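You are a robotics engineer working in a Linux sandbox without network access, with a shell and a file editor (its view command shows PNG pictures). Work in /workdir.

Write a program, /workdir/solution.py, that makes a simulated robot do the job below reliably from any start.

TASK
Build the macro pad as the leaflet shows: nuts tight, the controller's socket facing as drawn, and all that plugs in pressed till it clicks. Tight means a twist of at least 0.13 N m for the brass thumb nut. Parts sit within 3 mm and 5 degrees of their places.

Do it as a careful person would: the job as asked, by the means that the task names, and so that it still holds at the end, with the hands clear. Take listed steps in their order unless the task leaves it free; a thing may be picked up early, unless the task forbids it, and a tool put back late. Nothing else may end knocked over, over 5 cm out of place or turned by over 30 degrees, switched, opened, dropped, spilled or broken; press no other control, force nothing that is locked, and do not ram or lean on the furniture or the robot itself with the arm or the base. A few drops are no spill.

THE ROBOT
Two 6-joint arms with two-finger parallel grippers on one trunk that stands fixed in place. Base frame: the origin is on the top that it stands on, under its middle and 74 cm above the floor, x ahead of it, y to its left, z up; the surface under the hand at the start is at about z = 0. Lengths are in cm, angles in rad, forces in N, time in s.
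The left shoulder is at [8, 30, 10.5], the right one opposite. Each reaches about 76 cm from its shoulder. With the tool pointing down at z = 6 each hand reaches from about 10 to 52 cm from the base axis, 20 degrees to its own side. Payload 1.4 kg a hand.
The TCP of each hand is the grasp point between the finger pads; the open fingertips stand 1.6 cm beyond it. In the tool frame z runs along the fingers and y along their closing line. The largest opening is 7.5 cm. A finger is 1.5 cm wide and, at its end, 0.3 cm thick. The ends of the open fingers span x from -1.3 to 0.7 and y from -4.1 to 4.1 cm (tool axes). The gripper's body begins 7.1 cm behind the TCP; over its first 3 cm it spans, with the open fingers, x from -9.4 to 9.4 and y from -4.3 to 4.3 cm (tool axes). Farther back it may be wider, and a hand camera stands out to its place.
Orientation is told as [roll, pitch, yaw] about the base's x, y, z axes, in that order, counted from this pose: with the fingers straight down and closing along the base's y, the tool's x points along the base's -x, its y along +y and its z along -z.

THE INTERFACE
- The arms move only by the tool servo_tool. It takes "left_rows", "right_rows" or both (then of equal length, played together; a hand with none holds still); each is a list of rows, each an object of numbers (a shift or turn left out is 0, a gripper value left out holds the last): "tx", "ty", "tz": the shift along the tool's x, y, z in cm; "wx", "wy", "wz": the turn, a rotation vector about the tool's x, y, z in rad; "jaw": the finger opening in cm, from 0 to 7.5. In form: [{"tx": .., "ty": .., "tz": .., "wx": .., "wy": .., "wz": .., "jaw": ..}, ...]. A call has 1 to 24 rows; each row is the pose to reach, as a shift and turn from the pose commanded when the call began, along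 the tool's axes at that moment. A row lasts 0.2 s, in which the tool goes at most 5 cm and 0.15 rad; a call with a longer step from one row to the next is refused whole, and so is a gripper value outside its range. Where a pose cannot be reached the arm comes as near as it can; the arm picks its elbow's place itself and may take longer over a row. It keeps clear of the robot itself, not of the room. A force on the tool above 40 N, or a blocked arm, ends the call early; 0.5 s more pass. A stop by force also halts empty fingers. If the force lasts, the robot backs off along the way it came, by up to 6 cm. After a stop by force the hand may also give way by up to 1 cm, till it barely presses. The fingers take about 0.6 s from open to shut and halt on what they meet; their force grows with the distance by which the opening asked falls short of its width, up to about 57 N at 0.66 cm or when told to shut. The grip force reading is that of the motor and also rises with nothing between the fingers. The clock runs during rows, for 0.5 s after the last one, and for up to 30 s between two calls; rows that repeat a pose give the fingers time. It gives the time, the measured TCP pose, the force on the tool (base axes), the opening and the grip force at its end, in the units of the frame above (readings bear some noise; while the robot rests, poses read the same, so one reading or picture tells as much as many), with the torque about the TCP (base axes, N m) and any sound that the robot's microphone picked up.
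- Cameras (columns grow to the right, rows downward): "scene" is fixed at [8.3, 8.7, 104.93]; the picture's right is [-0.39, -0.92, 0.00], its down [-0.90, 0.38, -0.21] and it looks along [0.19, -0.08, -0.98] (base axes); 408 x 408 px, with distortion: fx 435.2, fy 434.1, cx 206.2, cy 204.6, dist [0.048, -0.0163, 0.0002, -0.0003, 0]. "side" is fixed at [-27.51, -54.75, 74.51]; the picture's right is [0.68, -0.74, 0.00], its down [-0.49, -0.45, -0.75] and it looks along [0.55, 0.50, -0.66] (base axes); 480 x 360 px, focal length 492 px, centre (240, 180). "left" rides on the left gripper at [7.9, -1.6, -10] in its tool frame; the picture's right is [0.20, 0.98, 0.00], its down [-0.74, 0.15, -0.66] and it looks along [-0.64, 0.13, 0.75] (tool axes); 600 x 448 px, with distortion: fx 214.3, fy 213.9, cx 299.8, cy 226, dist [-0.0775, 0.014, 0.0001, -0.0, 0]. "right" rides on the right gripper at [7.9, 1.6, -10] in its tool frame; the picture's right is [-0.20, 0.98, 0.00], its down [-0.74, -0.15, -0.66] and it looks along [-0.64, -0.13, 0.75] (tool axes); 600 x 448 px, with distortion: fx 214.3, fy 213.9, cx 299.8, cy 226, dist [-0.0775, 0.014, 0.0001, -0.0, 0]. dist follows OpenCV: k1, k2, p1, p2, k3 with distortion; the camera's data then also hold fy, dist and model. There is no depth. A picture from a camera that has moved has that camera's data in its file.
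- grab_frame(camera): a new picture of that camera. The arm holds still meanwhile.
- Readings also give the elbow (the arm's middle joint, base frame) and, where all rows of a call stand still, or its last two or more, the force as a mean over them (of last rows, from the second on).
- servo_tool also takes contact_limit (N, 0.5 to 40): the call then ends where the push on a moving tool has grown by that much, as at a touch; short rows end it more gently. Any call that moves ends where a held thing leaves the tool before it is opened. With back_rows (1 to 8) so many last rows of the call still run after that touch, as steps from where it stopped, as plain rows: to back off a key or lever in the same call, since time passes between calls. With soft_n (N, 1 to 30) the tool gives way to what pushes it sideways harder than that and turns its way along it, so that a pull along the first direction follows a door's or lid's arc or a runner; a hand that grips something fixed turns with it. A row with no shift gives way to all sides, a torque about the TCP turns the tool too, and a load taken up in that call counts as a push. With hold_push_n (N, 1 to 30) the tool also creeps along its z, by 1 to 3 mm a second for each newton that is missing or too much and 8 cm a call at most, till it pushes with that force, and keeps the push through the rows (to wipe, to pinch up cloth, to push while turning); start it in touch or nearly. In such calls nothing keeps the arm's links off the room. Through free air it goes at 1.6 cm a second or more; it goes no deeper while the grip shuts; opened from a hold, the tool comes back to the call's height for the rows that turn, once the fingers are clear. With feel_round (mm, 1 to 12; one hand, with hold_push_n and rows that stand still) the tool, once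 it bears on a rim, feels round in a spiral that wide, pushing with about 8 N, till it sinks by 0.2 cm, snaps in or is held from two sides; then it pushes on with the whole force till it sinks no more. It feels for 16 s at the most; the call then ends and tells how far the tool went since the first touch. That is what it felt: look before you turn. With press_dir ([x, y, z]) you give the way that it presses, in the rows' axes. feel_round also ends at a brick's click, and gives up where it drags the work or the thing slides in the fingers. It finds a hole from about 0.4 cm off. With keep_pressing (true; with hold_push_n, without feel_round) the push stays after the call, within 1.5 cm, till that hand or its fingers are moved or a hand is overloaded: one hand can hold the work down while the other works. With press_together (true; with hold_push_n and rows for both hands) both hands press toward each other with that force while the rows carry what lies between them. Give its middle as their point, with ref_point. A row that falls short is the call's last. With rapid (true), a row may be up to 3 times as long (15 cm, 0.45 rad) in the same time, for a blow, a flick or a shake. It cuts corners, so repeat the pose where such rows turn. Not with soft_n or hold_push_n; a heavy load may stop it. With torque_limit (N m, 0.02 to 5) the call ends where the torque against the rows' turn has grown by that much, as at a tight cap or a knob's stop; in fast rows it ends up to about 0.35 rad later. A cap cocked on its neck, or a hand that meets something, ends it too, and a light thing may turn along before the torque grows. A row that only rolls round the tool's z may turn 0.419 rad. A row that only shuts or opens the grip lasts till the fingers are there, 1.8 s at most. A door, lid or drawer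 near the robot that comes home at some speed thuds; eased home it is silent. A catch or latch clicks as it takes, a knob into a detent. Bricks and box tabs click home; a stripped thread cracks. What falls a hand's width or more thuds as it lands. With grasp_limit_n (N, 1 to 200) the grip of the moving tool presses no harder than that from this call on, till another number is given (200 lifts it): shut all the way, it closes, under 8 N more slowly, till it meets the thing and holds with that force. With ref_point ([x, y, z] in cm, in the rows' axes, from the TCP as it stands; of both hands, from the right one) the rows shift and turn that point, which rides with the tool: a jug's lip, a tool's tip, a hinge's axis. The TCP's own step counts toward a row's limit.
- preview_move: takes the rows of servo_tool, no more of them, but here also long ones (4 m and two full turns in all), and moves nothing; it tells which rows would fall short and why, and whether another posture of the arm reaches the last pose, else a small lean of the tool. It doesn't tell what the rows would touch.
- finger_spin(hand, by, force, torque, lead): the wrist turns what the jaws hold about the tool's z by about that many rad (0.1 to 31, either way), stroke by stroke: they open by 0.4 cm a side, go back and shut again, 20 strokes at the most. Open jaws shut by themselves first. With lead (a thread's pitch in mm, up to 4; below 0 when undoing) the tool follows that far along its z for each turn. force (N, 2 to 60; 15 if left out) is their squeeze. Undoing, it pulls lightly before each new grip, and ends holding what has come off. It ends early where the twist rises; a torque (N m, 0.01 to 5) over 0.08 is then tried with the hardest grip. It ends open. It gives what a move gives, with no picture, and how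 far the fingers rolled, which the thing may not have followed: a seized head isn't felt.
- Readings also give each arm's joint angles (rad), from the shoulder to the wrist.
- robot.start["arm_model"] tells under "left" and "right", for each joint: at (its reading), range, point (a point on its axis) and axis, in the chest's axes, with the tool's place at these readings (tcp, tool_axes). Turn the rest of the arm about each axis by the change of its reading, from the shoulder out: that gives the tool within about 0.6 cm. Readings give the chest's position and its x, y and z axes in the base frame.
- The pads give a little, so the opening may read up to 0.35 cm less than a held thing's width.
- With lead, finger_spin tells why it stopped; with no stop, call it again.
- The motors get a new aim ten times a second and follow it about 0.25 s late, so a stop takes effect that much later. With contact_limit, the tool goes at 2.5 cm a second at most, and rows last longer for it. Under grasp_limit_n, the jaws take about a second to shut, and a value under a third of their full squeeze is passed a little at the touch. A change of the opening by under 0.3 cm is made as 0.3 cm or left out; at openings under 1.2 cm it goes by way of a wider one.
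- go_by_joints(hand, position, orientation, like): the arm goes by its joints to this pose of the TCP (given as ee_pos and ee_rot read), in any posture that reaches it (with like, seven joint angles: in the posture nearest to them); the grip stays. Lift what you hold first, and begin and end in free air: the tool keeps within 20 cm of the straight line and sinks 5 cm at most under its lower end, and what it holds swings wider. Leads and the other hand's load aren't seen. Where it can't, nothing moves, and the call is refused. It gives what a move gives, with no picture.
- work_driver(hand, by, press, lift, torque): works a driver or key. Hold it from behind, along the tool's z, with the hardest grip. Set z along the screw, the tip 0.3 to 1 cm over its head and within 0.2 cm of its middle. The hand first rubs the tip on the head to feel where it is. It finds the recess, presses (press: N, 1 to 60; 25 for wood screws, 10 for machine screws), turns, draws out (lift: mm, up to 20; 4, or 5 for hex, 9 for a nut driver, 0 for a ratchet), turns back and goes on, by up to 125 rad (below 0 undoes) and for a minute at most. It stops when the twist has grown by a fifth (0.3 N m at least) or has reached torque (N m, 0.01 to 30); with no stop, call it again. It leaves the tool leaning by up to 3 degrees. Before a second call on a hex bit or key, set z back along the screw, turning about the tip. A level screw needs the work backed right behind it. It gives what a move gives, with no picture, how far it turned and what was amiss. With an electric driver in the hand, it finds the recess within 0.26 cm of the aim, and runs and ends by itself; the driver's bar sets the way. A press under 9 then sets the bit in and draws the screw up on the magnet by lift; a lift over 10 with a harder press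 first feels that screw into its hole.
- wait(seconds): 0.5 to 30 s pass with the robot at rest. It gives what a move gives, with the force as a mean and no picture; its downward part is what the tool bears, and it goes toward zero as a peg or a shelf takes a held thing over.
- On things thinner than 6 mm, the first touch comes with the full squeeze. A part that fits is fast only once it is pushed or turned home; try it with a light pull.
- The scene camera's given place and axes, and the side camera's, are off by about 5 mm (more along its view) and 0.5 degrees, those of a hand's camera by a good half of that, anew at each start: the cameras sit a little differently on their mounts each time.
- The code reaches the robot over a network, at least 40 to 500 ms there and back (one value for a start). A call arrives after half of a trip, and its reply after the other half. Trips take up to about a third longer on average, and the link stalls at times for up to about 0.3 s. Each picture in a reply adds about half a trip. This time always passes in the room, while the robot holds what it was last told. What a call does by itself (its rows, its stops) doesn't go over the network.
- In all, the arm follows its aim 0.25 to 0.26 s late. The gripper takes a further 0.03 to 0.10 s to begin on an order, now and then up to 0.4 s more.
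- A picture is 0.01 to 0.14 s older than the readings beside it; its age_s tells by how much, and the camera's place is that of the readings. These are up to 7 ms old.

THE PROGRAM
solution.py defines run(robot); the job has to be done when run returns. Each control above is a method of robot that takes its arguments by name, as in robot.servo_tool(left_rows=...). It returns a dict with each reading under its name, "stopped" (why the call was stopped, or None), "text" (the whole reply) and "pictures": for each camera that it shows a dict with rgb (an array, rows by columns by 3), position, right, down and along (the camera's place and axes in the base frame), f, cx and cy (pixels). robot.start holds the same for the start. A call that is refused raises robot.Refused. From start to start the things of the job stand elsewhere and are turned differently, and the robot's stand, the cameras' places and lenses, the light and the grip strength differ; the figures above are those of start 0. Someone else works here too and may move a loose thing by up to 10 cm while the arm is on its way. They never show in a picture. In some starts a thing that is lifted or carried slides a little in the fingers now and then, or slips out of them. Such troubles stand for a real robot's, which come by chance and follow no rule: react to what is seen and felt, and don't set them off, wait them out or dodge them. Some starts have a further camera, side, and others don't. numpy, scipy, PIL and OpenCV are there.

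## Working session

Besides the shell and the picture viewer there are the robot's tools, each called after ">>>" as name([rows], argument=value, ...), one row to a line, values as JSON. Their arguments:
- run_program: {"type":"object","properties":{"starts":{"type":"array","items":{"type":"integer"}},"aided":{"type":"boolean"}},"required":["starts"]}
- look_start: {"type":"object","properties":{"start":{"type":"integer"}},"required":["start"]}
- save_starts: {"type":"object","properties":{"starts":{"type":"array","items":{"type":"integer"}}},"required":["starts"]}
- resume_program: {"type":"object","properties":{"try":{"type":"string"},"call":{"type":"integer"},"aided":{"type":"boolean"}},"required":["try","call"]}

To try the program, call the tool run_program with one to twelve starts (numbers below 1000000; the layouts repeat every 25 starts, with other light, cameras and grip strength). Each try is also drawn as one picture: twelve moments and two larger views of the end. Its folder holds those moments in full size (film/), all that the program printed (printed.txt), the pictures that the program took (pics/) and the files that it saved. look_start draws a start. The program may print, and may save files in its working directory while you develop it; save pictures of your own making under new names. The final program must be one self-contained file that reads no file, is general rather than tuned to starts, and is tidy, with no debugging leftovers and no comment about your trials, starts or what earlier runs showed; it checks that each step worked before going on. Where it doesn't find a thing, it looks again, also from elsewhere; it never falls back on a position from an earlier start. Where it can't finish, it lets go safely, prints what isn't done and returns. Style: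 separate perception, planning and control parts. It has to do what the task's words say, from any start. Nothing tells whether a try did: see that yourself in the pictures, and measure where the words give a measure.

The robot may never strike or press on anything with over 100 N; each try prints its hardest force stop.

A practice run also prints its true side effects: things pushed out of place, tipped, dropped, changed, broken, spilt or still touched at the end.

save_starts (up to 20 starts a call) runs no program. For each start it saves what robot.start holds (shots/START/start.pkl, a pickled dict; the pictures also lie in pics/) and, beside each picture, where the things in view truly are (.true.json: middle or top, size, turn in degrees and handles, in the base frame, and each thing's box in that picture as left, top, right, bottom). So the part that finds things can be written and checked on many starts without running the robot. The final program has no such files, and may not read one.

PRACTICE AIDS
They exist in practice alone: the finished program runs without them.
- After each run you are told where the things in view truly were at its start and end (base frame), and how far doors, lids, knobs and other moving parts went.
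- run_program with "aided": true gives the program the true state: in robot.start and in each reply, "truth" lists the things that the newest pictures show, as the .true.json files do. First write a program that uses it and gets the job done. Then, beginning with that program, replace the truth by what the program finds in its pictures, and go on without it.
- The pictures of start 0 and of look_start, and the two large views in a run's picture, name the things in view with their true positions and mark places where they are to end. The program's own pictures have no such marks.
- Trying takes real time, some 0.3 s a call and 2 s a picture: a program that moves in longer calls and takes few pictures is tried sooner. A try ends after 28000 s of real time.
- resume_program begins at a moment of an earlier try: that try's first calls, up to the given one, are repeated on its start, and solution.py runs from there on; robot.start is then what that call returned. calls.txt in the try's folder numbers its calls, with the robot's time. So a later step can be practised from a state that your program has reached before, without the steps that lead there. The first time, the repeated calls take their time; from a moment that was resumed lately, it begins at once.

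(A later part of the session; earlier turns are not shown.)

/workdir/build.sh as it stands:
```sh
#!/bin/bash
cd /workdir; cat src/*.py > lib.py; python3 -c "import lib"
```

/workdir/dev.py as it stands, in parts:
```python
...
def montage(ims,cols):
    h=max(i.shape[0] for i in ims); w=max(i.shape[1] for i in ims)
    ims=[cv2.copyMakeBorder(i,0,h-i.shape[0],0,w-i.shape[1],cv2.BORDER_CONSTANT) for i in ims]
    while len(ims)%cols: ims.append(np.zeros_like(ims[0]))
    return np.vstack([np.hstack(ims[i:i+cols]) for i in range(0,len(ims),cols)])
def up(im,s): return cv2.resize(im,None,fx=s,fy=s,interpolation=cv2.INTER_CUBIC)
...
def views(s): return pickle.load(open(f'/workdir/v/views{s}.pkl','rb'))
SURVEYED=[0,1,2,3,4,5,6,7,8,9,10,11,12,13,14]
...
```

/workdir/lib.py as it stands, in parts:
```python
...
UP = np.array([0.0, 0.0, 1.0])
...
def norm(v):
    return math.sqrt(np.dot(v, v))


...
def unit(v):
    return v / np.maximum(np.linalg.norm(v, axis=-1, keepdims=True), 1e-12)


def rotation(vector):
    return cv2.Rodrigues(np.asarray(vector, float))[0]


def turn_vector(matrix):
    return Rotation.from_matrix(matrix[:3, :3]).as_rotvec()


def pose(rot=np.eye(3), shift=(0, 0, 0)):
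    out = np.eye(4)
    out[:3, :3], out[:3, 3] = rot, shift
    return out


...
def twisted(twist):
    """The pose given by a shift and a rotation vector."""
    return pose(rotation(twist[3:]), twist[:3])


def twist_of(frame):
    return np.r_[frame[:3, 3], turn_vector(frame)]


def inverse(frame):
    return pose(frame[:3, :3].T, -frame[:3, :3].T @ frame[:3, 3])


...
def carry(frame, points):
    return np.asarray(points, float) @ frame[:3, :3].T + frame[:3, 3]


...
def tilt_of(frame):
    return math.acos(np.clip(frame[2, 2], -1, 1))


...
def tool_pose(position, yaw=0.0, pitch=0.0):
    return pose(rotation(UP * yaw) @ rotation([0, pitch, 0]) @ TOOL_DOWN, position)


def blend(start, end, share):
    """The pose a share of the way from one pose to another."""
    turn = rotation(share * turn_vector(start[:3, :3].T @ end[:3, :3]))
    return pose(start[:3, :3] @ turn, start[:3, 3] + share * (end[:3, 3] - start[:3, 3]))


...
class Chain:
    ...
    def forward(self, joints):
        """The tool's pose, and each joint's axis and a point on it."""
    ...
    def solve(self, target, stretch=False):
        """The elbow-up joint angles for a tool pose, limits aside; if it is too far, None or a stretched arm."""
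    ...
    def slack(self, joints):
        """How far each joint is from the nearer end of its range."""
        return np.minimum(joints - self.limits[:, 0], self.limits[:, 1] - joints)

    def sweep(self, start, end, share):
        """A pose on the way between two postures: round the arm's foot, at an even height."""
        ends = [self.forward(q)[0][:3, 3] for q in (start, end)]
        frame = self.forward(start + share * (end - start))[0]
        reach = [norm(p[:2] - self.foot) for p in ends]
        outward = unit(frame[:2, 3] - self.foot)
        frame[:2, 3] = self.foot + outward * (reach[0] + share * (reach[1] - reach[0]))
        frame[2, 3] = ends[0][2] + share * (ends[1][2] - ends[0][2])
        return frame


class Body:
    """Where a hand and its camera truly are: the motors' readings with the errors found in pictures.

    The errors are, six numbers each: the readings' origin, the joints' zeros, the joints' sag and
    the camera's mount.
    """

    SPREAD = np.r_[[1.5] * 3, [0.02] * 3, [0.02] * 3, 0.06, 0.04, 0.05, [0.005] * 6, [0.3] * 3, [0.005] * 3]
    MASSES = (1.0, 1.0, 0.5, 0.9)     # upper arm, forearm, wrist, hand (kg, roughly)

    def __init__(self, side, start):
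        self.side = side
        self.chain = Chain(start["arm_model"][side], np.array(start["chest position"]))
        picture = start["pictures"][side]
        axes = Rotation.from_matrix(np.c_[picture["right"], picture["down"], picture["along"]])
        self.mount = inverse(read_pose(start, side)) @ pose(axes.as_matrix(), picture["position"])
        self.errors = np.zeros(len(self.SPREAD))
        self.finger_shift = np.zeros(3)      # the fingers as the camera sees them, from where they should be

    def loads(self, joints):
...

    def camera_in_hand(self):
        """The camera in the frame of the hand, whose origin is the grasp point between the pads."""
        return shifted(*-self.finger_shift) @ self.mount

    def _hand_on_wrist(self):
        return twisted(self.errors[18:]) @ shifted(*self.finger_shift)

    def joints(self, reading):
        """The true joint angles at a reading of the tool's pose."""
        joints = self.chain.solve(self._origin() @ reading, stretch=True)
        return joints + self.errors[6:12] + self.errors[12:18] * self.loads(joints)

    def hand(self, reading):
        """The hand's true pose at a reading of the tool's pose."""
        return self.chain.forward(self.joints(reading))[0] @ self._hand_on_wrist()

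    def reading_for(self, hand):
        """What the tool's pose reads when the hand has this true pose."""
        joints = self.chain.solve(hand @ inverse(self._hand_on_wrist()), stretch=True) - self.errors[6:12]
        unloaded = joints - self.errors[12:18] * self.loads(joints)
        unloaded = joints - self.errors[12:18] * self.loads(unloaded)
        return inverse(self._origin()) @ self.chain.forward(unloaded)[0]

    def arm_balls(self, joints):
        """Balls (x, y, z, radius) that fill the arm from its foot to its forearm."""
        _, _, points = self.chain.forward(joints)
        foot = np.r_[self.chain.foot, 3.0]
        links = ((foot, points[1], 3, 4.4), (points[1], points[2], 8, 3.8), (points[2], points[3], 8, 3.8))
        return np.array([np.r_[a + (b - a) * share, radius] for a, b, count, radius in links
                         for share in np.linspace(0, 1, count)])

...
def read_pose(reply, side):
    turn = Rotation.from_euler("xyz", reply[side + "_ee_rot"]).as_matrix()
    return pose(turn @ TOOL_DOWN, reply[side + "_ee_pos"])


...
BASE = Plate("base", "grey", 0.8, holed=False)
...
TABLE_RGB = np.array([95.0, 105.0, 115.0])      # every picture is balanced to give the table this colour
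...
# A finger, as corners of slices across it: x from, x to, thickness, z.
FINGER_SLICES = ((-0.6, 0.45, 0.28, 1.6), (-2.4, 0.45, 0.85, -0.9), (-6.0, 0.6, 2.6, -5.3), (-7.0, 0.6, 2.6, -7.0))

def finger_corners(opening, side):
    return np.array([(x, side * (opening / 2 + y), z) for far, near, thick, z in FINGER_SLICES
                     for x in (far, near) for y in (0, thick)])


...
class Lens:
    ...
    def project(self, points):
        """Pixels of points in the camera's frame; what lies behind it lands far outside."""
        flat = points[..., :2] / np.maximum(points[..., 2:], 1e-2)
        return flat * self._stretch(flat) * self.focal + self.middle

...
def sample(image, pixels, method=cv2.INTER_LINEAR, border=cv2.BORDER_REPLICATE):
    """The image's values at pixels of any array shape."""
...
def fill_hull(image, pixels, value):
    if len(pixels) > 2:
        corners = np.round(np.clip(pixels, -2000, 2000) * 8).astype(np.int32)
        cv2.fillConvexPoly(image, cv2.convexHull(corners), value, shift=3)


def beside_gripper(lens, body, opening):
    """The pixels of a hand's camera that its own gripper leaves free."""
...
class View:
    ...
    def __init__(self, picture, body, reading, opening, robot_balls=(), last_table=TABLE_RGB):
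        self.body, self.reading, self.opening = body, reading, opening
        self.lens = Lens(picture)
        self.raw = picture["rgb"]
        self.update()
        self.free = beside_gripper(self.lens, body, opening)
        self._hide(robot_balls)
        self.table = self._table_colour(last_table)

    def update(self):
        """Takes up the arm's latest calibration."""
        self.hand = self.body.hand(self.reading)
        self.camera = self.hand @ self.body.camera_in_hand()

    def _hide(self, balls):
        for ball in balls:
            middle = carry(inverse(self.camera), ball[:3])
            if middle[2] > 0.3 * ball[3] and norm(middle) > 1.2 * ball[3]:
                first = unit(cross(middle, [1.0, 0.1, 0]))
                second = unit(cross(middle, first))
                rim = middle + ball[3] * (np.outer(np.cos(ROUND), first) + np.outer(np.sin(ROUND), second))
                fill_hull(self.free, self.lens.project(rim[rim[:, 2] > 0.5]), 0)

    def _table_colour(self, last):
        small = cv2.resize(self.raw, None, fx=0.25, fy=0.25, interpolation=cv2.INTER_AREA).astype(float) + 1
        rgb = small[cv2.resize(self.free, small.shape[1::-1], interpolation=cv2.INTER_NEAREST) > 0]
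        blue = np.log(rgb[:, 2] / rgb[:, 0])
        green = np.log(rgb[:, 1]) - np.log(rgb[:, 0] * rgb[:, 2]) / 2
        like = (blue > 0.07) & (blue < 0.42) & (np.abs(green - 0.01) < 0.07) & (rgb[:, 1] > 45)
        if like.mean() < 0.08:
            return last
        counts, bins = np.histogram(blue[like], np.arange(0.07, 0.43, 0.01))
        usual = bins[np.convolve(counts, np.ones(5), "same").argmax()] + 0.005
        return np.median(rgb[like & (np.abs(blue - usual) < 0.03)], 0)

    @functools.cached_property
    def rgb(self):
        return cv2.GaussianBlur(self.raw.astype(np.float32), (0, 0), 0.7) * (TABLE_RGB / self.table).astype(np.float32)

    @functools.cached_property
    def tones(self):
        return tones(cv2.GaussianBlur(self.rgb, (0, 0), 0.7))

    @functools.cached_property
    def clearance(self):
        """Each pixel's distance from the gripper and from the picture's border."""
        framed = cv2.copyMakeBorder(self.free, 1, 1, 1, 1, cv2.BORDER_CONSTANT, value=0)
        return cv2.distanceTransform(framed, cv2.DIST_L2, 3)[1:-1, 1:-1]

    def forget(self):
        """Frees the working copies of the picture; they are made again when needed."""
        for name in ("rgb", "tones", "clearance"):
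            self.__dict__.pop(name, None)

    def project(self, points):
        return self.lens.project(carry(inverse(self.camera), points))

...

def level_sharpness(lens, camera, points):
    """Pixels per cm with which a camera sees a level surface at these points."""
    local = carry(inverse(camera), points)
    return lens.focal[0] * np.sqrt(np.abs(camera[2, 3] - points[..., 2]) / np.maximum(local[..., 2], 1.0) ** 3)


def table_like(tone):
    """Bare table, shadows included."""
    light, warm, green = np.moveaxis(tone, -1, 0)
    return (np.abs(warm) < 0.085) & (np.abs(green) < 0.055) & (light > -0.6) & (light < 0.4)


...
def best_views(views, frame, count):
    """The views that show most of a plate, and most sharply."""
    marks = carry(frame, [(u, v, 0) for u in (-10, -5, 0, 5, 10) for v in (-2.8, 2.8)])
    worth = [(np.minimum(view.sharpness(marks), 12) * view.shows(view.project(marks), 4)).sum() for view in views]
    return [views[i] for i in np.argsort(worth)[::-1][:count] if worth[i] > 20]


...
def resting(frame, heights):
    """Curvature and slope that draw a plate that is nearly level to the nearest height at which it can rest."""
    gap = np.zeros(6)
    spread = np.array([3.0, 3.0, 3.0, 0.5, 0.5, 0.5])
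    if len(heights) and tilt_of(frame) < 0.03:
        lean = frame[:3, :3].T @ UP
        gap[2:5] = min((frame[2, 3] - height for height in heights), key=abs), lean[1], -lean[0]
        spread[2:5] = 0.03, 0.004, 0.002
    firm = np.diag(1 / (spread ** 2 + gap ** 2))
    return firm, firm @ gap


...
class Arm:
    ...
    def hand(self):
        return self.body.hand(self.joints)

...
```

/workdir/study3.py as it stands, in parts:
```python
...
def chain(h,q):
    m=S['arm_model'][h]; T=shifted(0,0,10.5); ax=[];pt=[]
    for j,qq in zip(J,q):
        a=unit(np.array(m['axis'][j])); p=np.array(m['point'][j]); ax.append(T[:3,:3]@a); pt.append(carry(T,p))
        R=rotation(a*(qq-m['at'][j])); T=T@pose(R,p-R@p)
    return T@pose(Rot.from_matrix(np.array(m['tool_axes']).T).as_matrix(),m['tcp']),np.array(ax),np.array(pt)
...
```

```bash
cd /workdir && python3 - <<'E'
p='src/20_kinematics.py'; s=open(p).read()
s=s.replace("[0.005] * 6, [0.3] * 3, [0.005] * 3]","[0.005] * 6, [0.05] * 3, [0.005] * 3]")
s=s.replace("        self.finger_shift = np.zeros(3)      # the fingers as the camera sees them, from where they should be\n","")
a=s.index("    def camera_in_hand"); b=s.index("    def joints(self")
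s=s[:a]+'''    def camera_in_hand(self):
        return twisted(self.errors[18:]) @ self.mount

'''+s[b:]
s=s.replace("[0] @ self._hand_on_wrist()","[0]").replace("hand @ inverse(self._hand_on_wrist())","hand")
s=s.replace('''    def sweep(self, start, end, share):''','''    def leaning(self, hand, least_slack):
        """The pose with the fingers leant outward as little as the wrist needs to reach it; None if that won't do."""
        outward = unit(hand[:2, 3] - self.foot)
        for lean in np.arange(0, 0.9, 0.05):
            leant = pose(rotation(lean * np.array([outward[1], -outward[0], 0])) @ hand[:3, :3], hand[:3, 3])
            joints = self.solve(leant)
            if joints is not None and self.slack(joints)[1:5].min() > least_slack:
                return leant
        return None

    def sweep(self, start, end, share):''')
s=s.replace('''    def arm_balls(self''','''    def posture(self, hand, least_slack=0.04):
        """The true joint angles for a pose of the hand; None if it is out of reach."""
        joints = self.chain.solve(hand)
        if joints is None or min(self.chain.slack(joints).min(), self.chain.slack(joints - self.errors[6:12]).min()) < least_slack:
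            return None
        return joints

    def arm_balls(self''')
open(p,'w').write(s)

p='src/30_view.py'; s=open(p).read()
s=s.replace("FINGER_SLICES = ((-0.6, 0.45, 0.28, 1.6), (-2.4, 0.45, 0.85, -0.9), (-6.0, 0.6, 2.6, -5.3), (-7.0, 0.6, 2.6, -7.0))",
"FINGERTIP = 1.56\nFINGER_SLICES = ((-0.55, 0.61, 0.28, FINGERTIP), (-2.53, 0.69, 0.65, -0.9), (-6.2, 0.8, 2.6, -5.3), (-7.0, 0.8, 2.6, -7.0))")
s=s.replace('''        self.update()
        self.free = beside_gripper(self.lens, body, opening)
        self._hide(robot_balls)
        self.table = self._table_colour(last_table)
''','''        self.robot_balls = robot_balls
        self.update()
        self.mask_robot()
        self.table = self._table_colour(last_table)
''')
s=s.replace('''    def _hide(self, balls):
        for ball in balls:''','''    def mask_robot(self):
        self.free = beside_gripper(self.lens, self.body, self.opening)
        self.forget()
        for ball in self.robot_balls:''')
s=s.replace('''    def _table_colour(self''','''    def mask_solid(self, corners):
        """Leaves out what a convex thing hides."""
        fill_hull(self.free, self.project(corners), 0)
        self.forget("clearance")

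    def _table_colour(self''')
s=s.replace('''    def forget(self):
        """Frees the working copies of the picture; they are made again when needed."""
        for name in ("rgb", "tones", "clearance"):
''','''    @functools.cached_property
    def bare(self):
        """The pixels that show bare table."""
        return cv2.erode((table_like(self.tones) & (self.clearance > 3)).astype(np.uint8), np.ones((2, 2)))

    def forget(self, *names):
        """Frees the working copies of the picture; they are made again when needed."""
        for name in names or ("rgb", "tones", "clearance"):
''')
s=s.replace('''def level_sharpness(''','''def finger_rims(opening):
    """Points along the outlines of both fingertips as the hand's camera sees them, and the outlines' directions."""
    points, ways = [], []
    for side in (-1, 1):
        corners = finger_corners(opening, side)[[7, 3, 2, 0, 4]]
        for start, end, count in zip(corners, corners[1:], (8, 3, 3, 8)):
            points += [start + share * (end - start) for share in np.linspace(0.2, 0.8, count)]
            ways += [side * (end - start)] * count
    return np.array(points), np.array(ways)


def camera_shift(views):
    """How far a hand's camera is from its stated place, judged by where its views show the fingertips."""
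    grey = np.median([view.rgb.mean(-1) for view in views], 0).astype(np.float32)
    points, ways = finger_rims(views[0].opening)
    shift = np.zeros(3)

    def seen(local):
        return views[0].lens.project(carry(inverse(views[0].body.mount), local - shift))

    for reach in (9, 7, 4, 2, 2):
        pixels, offsets = seen(points), np.arange(-reach, reach + 0.1, 0.25)
        along = unit(seen(points + 0.01 * ways) - pixels)
        across = np.c_[-along[:, 1], along[:, 0]]
        profiles = sample(np.minimum(grey, 90), pixels[:, None] + across[:, None] * offsets[:, None]) if reach > 3 else \\
            sample(grey, pixels[:, None] + across[:, None] * offsets[:, None], cv2.INTER_CUBIC)
        gaps = offsets[np.gradient(profiles, axis=1).argmax(1)]
        effect = np.stack([((seen(points - 1e-3 * axis) - pixels) * across).sum(1) / 1e-3 for axis in np.eye(3)], 1)
        step = np.zeros(3)
        for _ in range(5):
            weighed = effect.T / ((reach / 6) ** 2 + (gaps - effect @ step) ** 2)
            step = np.linalg.solve(weighed @ effect + np.eye(3) / 0.3 ** 2, weighed @ gaps - shift / 0.3 ** 2)
        shift = shift + step
    return shift


def level_sharpness(''',1)
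s=s.replace('''        profiles = sample(np.minimum(grey, 90), pixels[:, None] + across[:, None] * offsets[:, None]) if reach > 3 else \\
            sample(grey, pixels[:, None] + across[:, None] * offsets[:, None], cv2.INTER_CUBIC)
''','''        profiles = sample(grey, pixels[:, None] + across[:, None] * offsets[:, None], cv2.INTER_CUBIC)
''')
open(p,'w').write(s)

p='src/34_atlas.py'; s=open(p).read()
s=s.replace("tilt_of(frame) < 0.03:","tilt_of(frame) < 0.06:")
open(p,'w').write(s)
E
./build.sh; cat > t2.py <<'E'
from lib import *
from dev import *
for s in SURVEYED:
    vs,M=pickle.load(open(f'v/fine{s}.pkl','rb'))
    print(s,[np.round(camera_shift([v for v in vs if v.body.side==sd]),2) for sd in ('right','left')])
E
python3 t2.py
cat > t.py <<'E'
from lib import *
from dev import *
ims=[]
for s in (0,14,10):
    vs,M=pickle.load(open(f'v/fine{s}.pkl','rb')); f=M['base']
    for v in best_views(vs,f,3):
        P=carry(f,BASE.points); px=v.project(P); c=px.mean(0)
        im=np.clip(v.raw[...,::-1]*1.5,0,255).astype(np.uint8); S=3
        lo=np.maximum(px.min(0)-12,0).astype(int); hi=np.minimum(px.max(0)+12,[599,447]).astype(int)
        im=up(im[lo[1]:hi[1],lo[0]:hi[0]],S)
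        for q in list(px[::2])+list(v.project(P-UP*.8)[::2]): cv2.circle(im,tuple(np.round((q-lo+.5)*S-.5).astype(int).tolist()),1,(0,255,255),-1)
        if im.shape[0]>im.shape[1]: im=np.rot90(im).copy()
        ims.append(im[:400,:800])
cv2.imwrite('v/a.png',montage(ims[:6],2))
E
python3 t.py
```

```text
0 [array([ 0.25, -0.08,  0.15]), array([ 0.01, -0.01, -0.36])]
1 [array([ 0.09,  0.1 , -0.08]), array([ 0.12,  0.29, -0.09])]
2 [array([-0.19, -0.11, -0.04]), array([-0.03, -0.13, -0.2 ])]
3 [array([-0.47, -0.36,  0.77]), array([-0.17,  0.17,  0.02])]
4 [array([ 0.2 ,  0.16, -0.28]), array([ 0.19, -0.14, -0.15])]
5 [array([0.12, 0.04, 0.13]), array([ 0.58, -0.06, -0.17])]
6 [array([-0.07,  0.2 , -0.01]), array([ 0.14,  0.12, -0.06])]
7 [array([ 0.15, -0.08, -0.17]), array([-0.18, -0.02,  0.12])]
8 [array([-0.05, -0.12, -0.12]), array([-0.17, -0.14,  0.02])]
9 [array([-0.3 ,  0.23,  0.32]), array([-0.44, -0.03,  0.41])]
10 [array([ 0.44,  0.24, -0.26]), array([ 0.2 , -0.22, -0.25])]
11 [array([-0.08, -0.09,  0.18]), array([-0.21,  0.51, -0.08])]
12 [array([-0.22, -0.23,  0.06]), array([ 0.09, -0.18,  0.13])]
13 [array([-0.12, -0.41, -0.04]), array([-0.25,  0.05,  0.55])]
14 [array([ 0.18, -0.32, -0.16]), array([-0.27, -0.06,  0.21])]
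```

View /workdir/v/a.png

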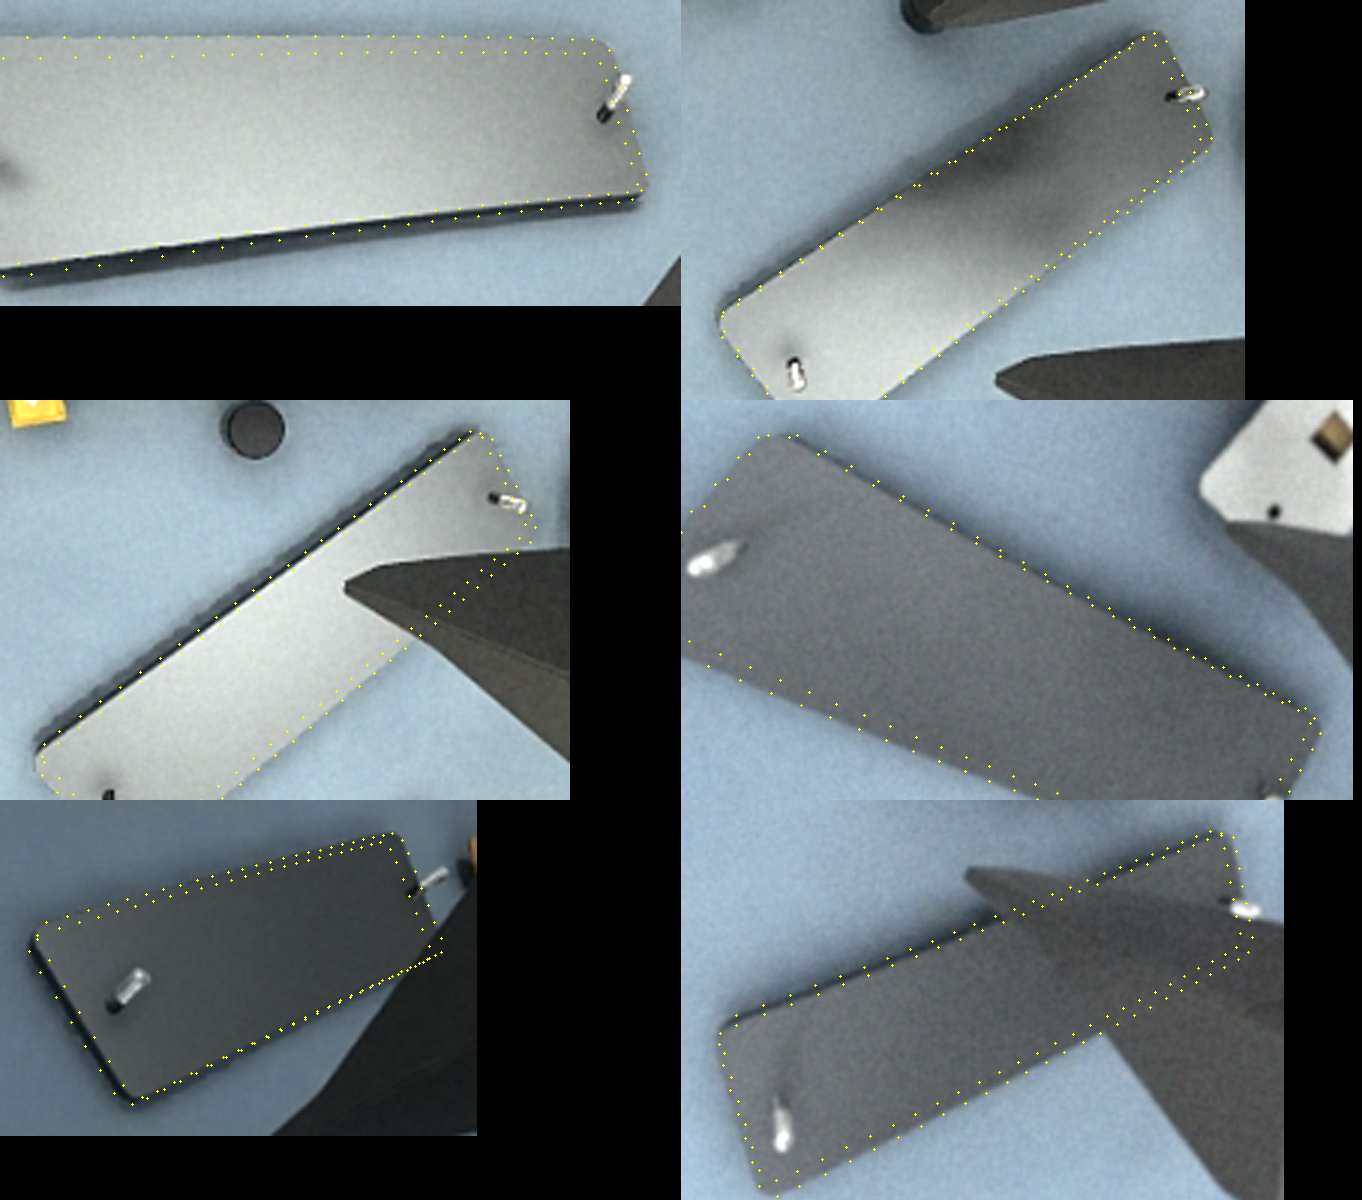

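```bash
cd /workdir && cat > t2.py <<'E'
from lib import *
from dev import *
ims=[]
for s,sd in ((3,'right'),(13,'left'),(9,'left'),(5,'left')):
    vs,M=pickle.load(open(f'v/fine{s}.pkl','rb'))
    R=[v for v in vs if v.body.side==sd]; sh=camera_shift(R)
    med=np.median([v.rgb for v in R],0)[170:260,210:400]; S=4
    im=up(np.clip(med[...,::-1]*1.6,0,255).astype(np.uint8),S)
    for q in R[0].lens.project(carry(inverse(R[0].body.mount),finger_rims(7.5)[0]-sh)): cv2.circle(im,tuple(np.round((q-[210,170]+.5)*S-.5).astype(int).tolist()),2,(0,255,255),-1)
    ims.append(im)
cv2.imwrite('v/a.png',montage(ims,2))
E
python3 t2.py
```

```text
(no output)
```

View /workdir/v/a.png

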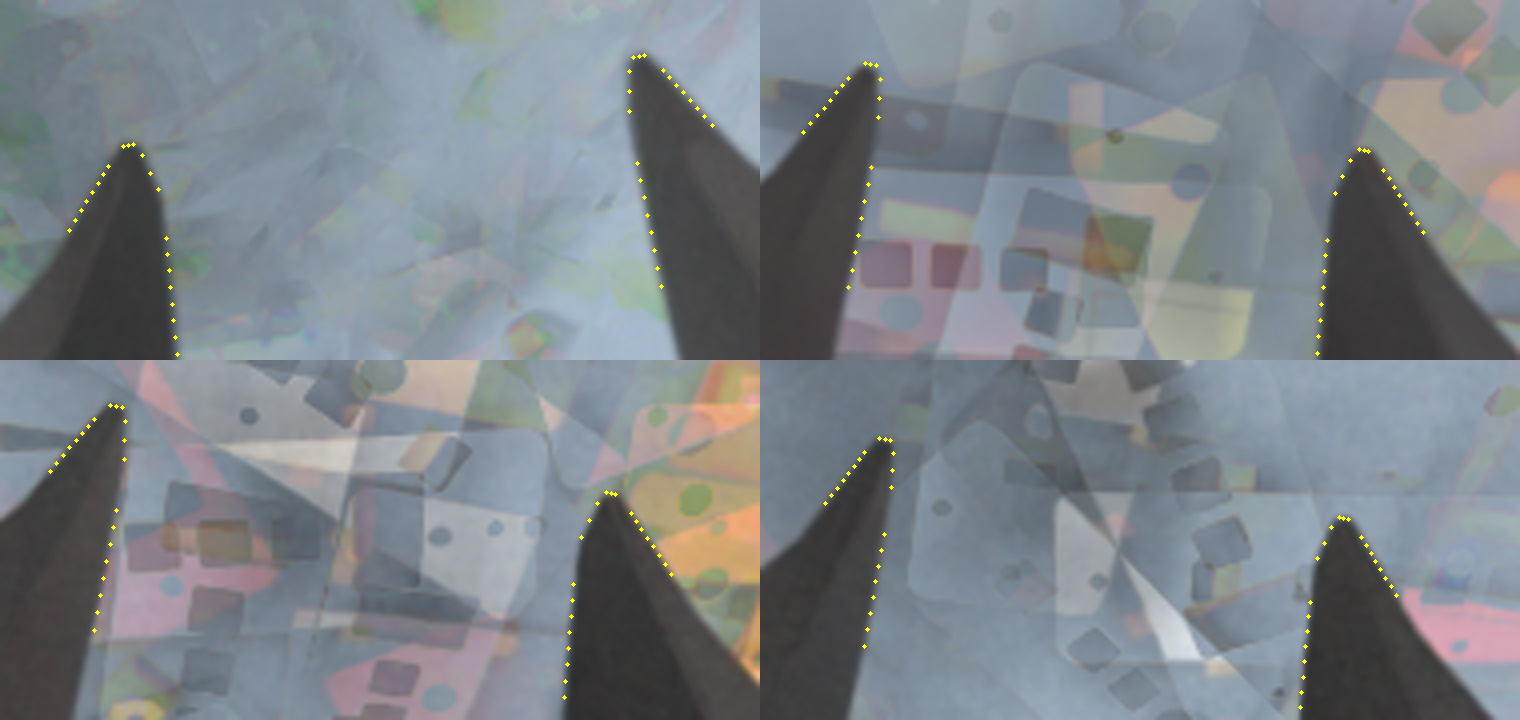

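```bash
cd /workdir && cat > src/60_arm.py <<'E'
# ================================================================ control: one arm

ROW_KEYS = ("tx", "ty", "tz", "wx", "wy", "wz")


class Trouble(Exception):
    """A step did not work."""


class Arm:
    """One arm, moved to true poses of its hand."""

    def __init__(self, robot, side):
        self.robot, self.side = robot, side
        self.body = Body(side, robot.start)
        self.chain = self.body.chain
        self.table_colour = TABLE_RGB
        self.other = None
        self._note(robot.start)

    def _note(self, reply):
        self.reading = read_pose(reply, self.side)
        self.opening = reply[self.side + "_width"]
        self.reply = reply
        return reply

    @property
    def hand(self):
        return self.body.hand(self.reading)

    @property
    def joints(self):
        return self.body.joints(self.reading)

    def play(self, rows, **options):
        return self._note(self.robot.servo_tool(**{self.side + "_rows": rows}, **options))
E
./build.sh; cat > solution.py <<'E'
import sys; sys.path.insert(0,'/workdir')
from lib import *
import pickle,time
np.set_printoptions(suppress=True,linewidth=200,precision=2)
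def run(robot):
    A=Arm(robot,'right'); c=A.chain; log=open('log.txt','w'); rng=np.random.default_rng(1)
    cmd=[A.reading.copy()]
    def play(poses,ref):
        rows=[dict(zip(ROW_KEYS,twist_of(inverse(ref)@p).tolist())) for p in poses]
        A.play(rows); cmd[0]=cmd[0]@inverse(ref)@poses[-1]
    def rep(tag,goal):
        print(tag,'err mm',10*(A.reading[:3,3]-goal[:3,3]),'deg',np.degrees(turn_vector(A.reading@inverse(goal))),'q-cmd mrad',np.round(1000*(c.solve(A.reading)-c.solve(cmd[0]))),'F',A.reply['right_contact_force'],file=log)
    for k in range(9):
        goal=tool_pose([25+rng.uniform(-4,8),-25+rng.uniform(-8,8),8+rng.uniform(0,1)],rng.choice([-1.3,0,1.5]) if k%2 else 1.5)
        for it in range(2):
            gap=twist_of(inverse(A.reading)@goal); n=int(max(norm(gap[:3])/4,norm(gap[3:])/.14))+1
            if it==0: play([blend(A.reading,goal,(i+1)/n) for i in range(n)][:24],A.reading)
        rep(f'{k} arrive',goal)
        for it in range(3):
            if k%3==0: play([goal],A.reading); rep('   plain',goal)
            else:
                q=c.solve(goal); amp=np.array([.012,.012,.012,.012,.012,.016])*(1 if k%3==1 else 1.6)
                seq=[1,-.8,.6,-.4,.2,0] if k%3==1 else [1,1,-.7,-.7,.5,.5,-.35,-.35,.2,.2,0]
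                play([c.forward(q+amp*a)[0] for a in seq],A.reading); rep(f'   dither{k%3}',goal)
E
```

```text
(no output)
```

>>> run_program(starts=[12])

```text
start 12: the program ran to its end; ended at 78 s after 36 calls; force stops 0; side effects: none; picture: runs/010_start12/film.png
truly, at the start (base frame, cm): macro pad base middle [23.3, -21.1, 1.6], turned -94.0 degrees; cork sheet middle [37.9, -17.9, 1.3], turned -94.0 degrees; green circuit board middle [20.6, -40.8, 1.1], turned -15.0 degrees; white spacer middle [39.6, -41.5, 1.3], turned -90.0 degrees; macro pad switch plate middle [25.9, 5.5, 1.4], turned -93.0 degrees; orange top frame middle [39.0, 4.8, 1.4], turned -94.0 degrees; brass thumb nut middle [33.3, -52.8, 0.7], turned -49.0 degrees; brass thumb nut middle [53.6, 3.1, 0.7], turned -166.0 degrees; blue controller board middle [31.1, -14.9, 0.6], turned -28.0 degrees; small display middle [10.3, 2.8, 0.5], turned -77.0 degrees; red key switch middle [6.6, -16.7, 0.8], turned 135.0 degrees; green key switch middle [46.6, -0.2, 0.8], turned -54.0 degrees; blue key switch middle [29.2, -50.3, 0.8], turned 29.0 degrees; red keycap middle [31.2, -23.3, 0.6], turned 169.0 degrees; yellow keycap middle [49.8, 4.0, 0.6], turned -80.0 degrees; green keycap middle [12.0, -7.8, 0.6], turned 2.0 degrees
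truly, at the end (base frame, cm): macro pad base middle [23.3, -21.1, 1.6], turned -94.0 degrees; cork sheet middle [37.9, -17.9, 1.3], turned -94.0 degrees; green circuit board middle [20.6, -40.8, 1.1], turned -15.0 degrees; white spacer middle [39.6, -41.5, 1.3], turned -90.0 degrees; macro pad switch plate middle [25.9, 5.5, 1.4], turned -93.0 degrees; orange top frame middle [39.0, 4.8, 1.4], turned -94.0 degrees; brass thumb nut middle [33.3, -52.8, 0.7], turned -49.0 degrees; brass thumb nut middle [53.6, 3.1, 0.7], turned -166.0 degrees; blue controller board middle [31.1, -14.9, 0.6], turned -28.0 degrees; small display middle [10.3, 2.8, 0.5], turned -77.0 degrees; red key switch middle [6.6, -16.7, 0.8], turned 135.0 degrees; yellow key switch middle [22.6, -49.5, 0.8], turned -178.0 degrees; green key switch middle [46.6, -0.2, 0.8], turned -54.0 degrees; blue key switch middle [29.2, -50.3, 0.8], turned 29.0 degrees; red keycap middle [31.2, -23.3, 0.6], turned 169.0 degrees; yellow keycap middle [49.8, 4.0, 0.6], turned -80.0 degrees
```

```bash
cd /workdir && cat runs/010_start12/log.txt
```

```text
0 arrive err mm [-0.62 -0.57  0.16] deg [-0.1   0.18 -0.34] q-cmd mrad [-1.  1. -1.  4. -1.  5.] F [1.3, -0.1, 0.4]
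   plain err mm [-0.52 -0.37  0.06] deg [ 0.01  0.17 -0.34] q-cmd mrad [-3.  1. -2.  6. -3.  9.] F [-1.0, -1.2, 0.1]
   plain err mm [-0.12  0.93  0.06] deg [-0.01 -0.11  0.23] q-cmd mrad [ 1.  1. -2.  5. -1.  9.] F [0.3, -0.5, -0.2]
   plain err mm [ 0.18  0.43 -1.24] deg [-0.01 -0.11  0.34] q-cmd mrad [ 3.  1.  3. -1.  0.  5.] F [1.0, 0.8, 0.0]
1 arrive err mm [2.46 0.91 0.57] deg [-0.   -0.42  0.57] q-cmd mrad [ 6.  1.  0. -6.  1. -2.] F [1.9, -0.8, -0.2]
   dither1 err mm [-2.24 -1.19 -1.43] deg [ 0.14  0.57 -0.51] q-cmd mrad [-1.  2.  6. -3. -0.  0.] F [1.0, 0.2, -0.7]
   dither1 err mm [0.06 0.61 0.07] deg [-0.25 -0.19  0.11] q-cmd mrad [ 4. -1.  8. -5.  4.  3.] F [-0.7, -0.4, 0.2]
   dither1 err mm [ 1.16 -0.39  0.17] deg [0.06 0.2  0.06] q-cmd mrad [ 3.  6. -1. -1.  3.  1.] F [0.5, 0.1, -1.4]
2 arrive err mm [ 1.   -0.33  0.72] deg [ 0.3  -0.54 -0.46] q-cmd mrad [-4. -0.  2. -7. -0.  2.] F [1.2, -1.0, 1.0]
   dither2 err mm [-1.2  -0.53  0.82] deg [-0.27  0.25  0.23] q-cmd mrad [-2. -1.  0.  2.  2.  0.] F [0.8, -0.3, 0.1]
   dither2 err mm [-0.2   0.47 -0.68] deg [ 0.01  0.11 -0.11] q-cmd mrad [-1.  2.  1.  0.  1.  3.] F [-0.2, 0.3, -0.4]
   dither2 err mm [ 0.1   0.17 -0.08] deg [ 0.11 -0.12  0.29] q-cmd mrad [-0. -1.  3. -2.  0. -1.] F [2.0, 0.5, 0.6]
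3 arrive err mm [-1.42 -0.    0.2 ] deg [-0.22  0.13  0.06] q-cmd mrad [ 4. -3.  5.  1.  3.  2.] F [-1.5, -0.9, -1.3]
   plain err mm [0.78 0.7  0.6 ] deg [ 0.11 -0.07 -0.06] q-cmd mrad [ 4. -1.  0.  2.  1.  3.] F [1.6, 0.5, 0.0]
   plain err mm [ 1.38 -0.2   0.4 ] deg [-0.02 -0.23 -0.11] q-cmd mrad [ 2.  0. -3.  0.  3.  3.] F [0.4, 0.9, 0.0]
   plain err mm [-0.52  0.6  -0.5 ] deg [-0.11  0.01  0.17] q-cmd mrad [ 7.  0. -0. -1.  5.  5.] F [1.2, -0.2, 0.6]
4 arrive err mm [1.09 0.79 0.27] deg [ 0.12  0.11 -0.29] q-cmd mrad [ 7.  5. -7.  1.  2. 10.] F [-1.8, 0.0, -0.8]
   dither1 err mm [-1.91 -2.91 -0.63] deg [-0.11  0.01  0.06] q-cmd mrad [-1. -3.  4. -0.  4.  1.] F [-1.7, -0.2, -0.4]
   dither1 err mm [0.69 0.79 0.57] deg [ 0.11 -0.01  0.17] q-cmd mrad [ 0. -2. -0.  1.  2. -1.] F [0.2, -1.1, 0.3]
   dither1 err mm [-0.11  0.29 -1.13] deg [0.01 0.11 0.06] q-cmd mrad [ 1.  1.  2. -1.  2. -1.] F [0.8, 0.3, -0.6]
5 arrive err mm [3.11 1.2  0.07] deg [ 0.12 -0.52  0.52] q-cmd mrad [  5.   5.  -3. -10.   1.  -6.] F [1.0, 0.5, 0.4]
   dither2 err mm [-2.59 -0.7  -0.83] deg [ 0.    0.63 -0.52] q-cmd mrad [ 1.  5.  2. -4. -1. -1.] F [0.5, 0.9, -0.1]
   dither2 err mm [-0.49 -0.5  -0.03] deg [-0.23  0.   -0.11] q-cmd mrad [ 1.  4.  3. -3.  3.  1.] F [0.0, -0.3, 0.5]
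   dither2 err mm [ 0.61 -0.5   1.37] deg [ 0.23 -0.4  -0.17] q-cmd mrad [-4. -3.  1. -3.  0. -1.] F [-0.4, 0.7, 0.4]
6 arrive err mm [-0.64  1.03 -0.35] deg [-0.08  0.47  0.06] q-cmd mrad [ 0.  3. -3.  3.  0.  2.] F [-1.0, 0.3, -0.7]
   plain err mm [1.06 0.13 0.15] deg [ 0.11 -0.07 -0.06] q-cmd mrad [-1.  6. -6.  3. -1.  2.] F [1.8, 0.4, 1.7]
   plain err mm [ 0.36  0.33 -0.05] deg [ 0.11 -0.01  0.06] q-cmd mrad [-2.  7. -7.  2. -3.  0.] F [0.7, 0.5, 0.6]
   plain err mm [-0.54 -0.07 -0.05] deg [ 0.11 -0.01  0.06] q-cmd mrad [-3.  4. -5.  2. -5. -2.] F [1.6, 0.8, 0.5]
7 arrive err mm [ 0.11 -0.57 -1.45] deg [-0.43  0.06  0.17] q-cmd mrad [-0.  8. -5.  1.  2. -2.] F [1.2, -0.6, -0.2]
   dither1 err mm [-0.49  0.63  0.55] deg [ 0.08 -0.28 -0.29] q-cmd mrad [ 2.  1.  1. -2.  2.  5.] F [0.1, 0.0, 0.5]
   dither1 err mm [-0.69 -1.17 -1.15] deg [-0.13  0.26  0.17] q-cmd mrad [-1.  3.  3. -2.  3. -0.] F [-0.7, -0.2, -0.7]
   dither1 err mm [0.41 0.43 0.95] deg [ 0.21 -0.12  0.06] q-cmd mrad [-1.  2.  1. -1. -0. -2.] F [0.2, -0.8, 0.3]
8 arrive err mm [1.35 1.2  1.39] deg [ 0.09 -0.29 -0.34] q-cmd mrad [ 1.  3. -6. -1. -0.  6.] F [0.9, 0.5, 0.1]
   dither2 err mm [-0.45 -1.   -0.81] deg [-0.16  0.18  0.46] q-cmd mrad [-1.  3. -3. -1.  1. -4.] F [1.0, 0.2, 0.1]
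   dither2 err mm [-0.45 -0.6  -0.71] deg [ 0.01  0.11 -0.34] q-cmd mrad [-4.  4. -0. -2.  1. -1.] F [0.3, 0.7, 0.2]
   dither2 err mm [-2.15  1.1   0.19] deg [-0.22  0.13  0.23] q-cmd mrad [ 6. -0.  3.  2.  4.  5.] F [0.5, 0.4, 0.1]
```

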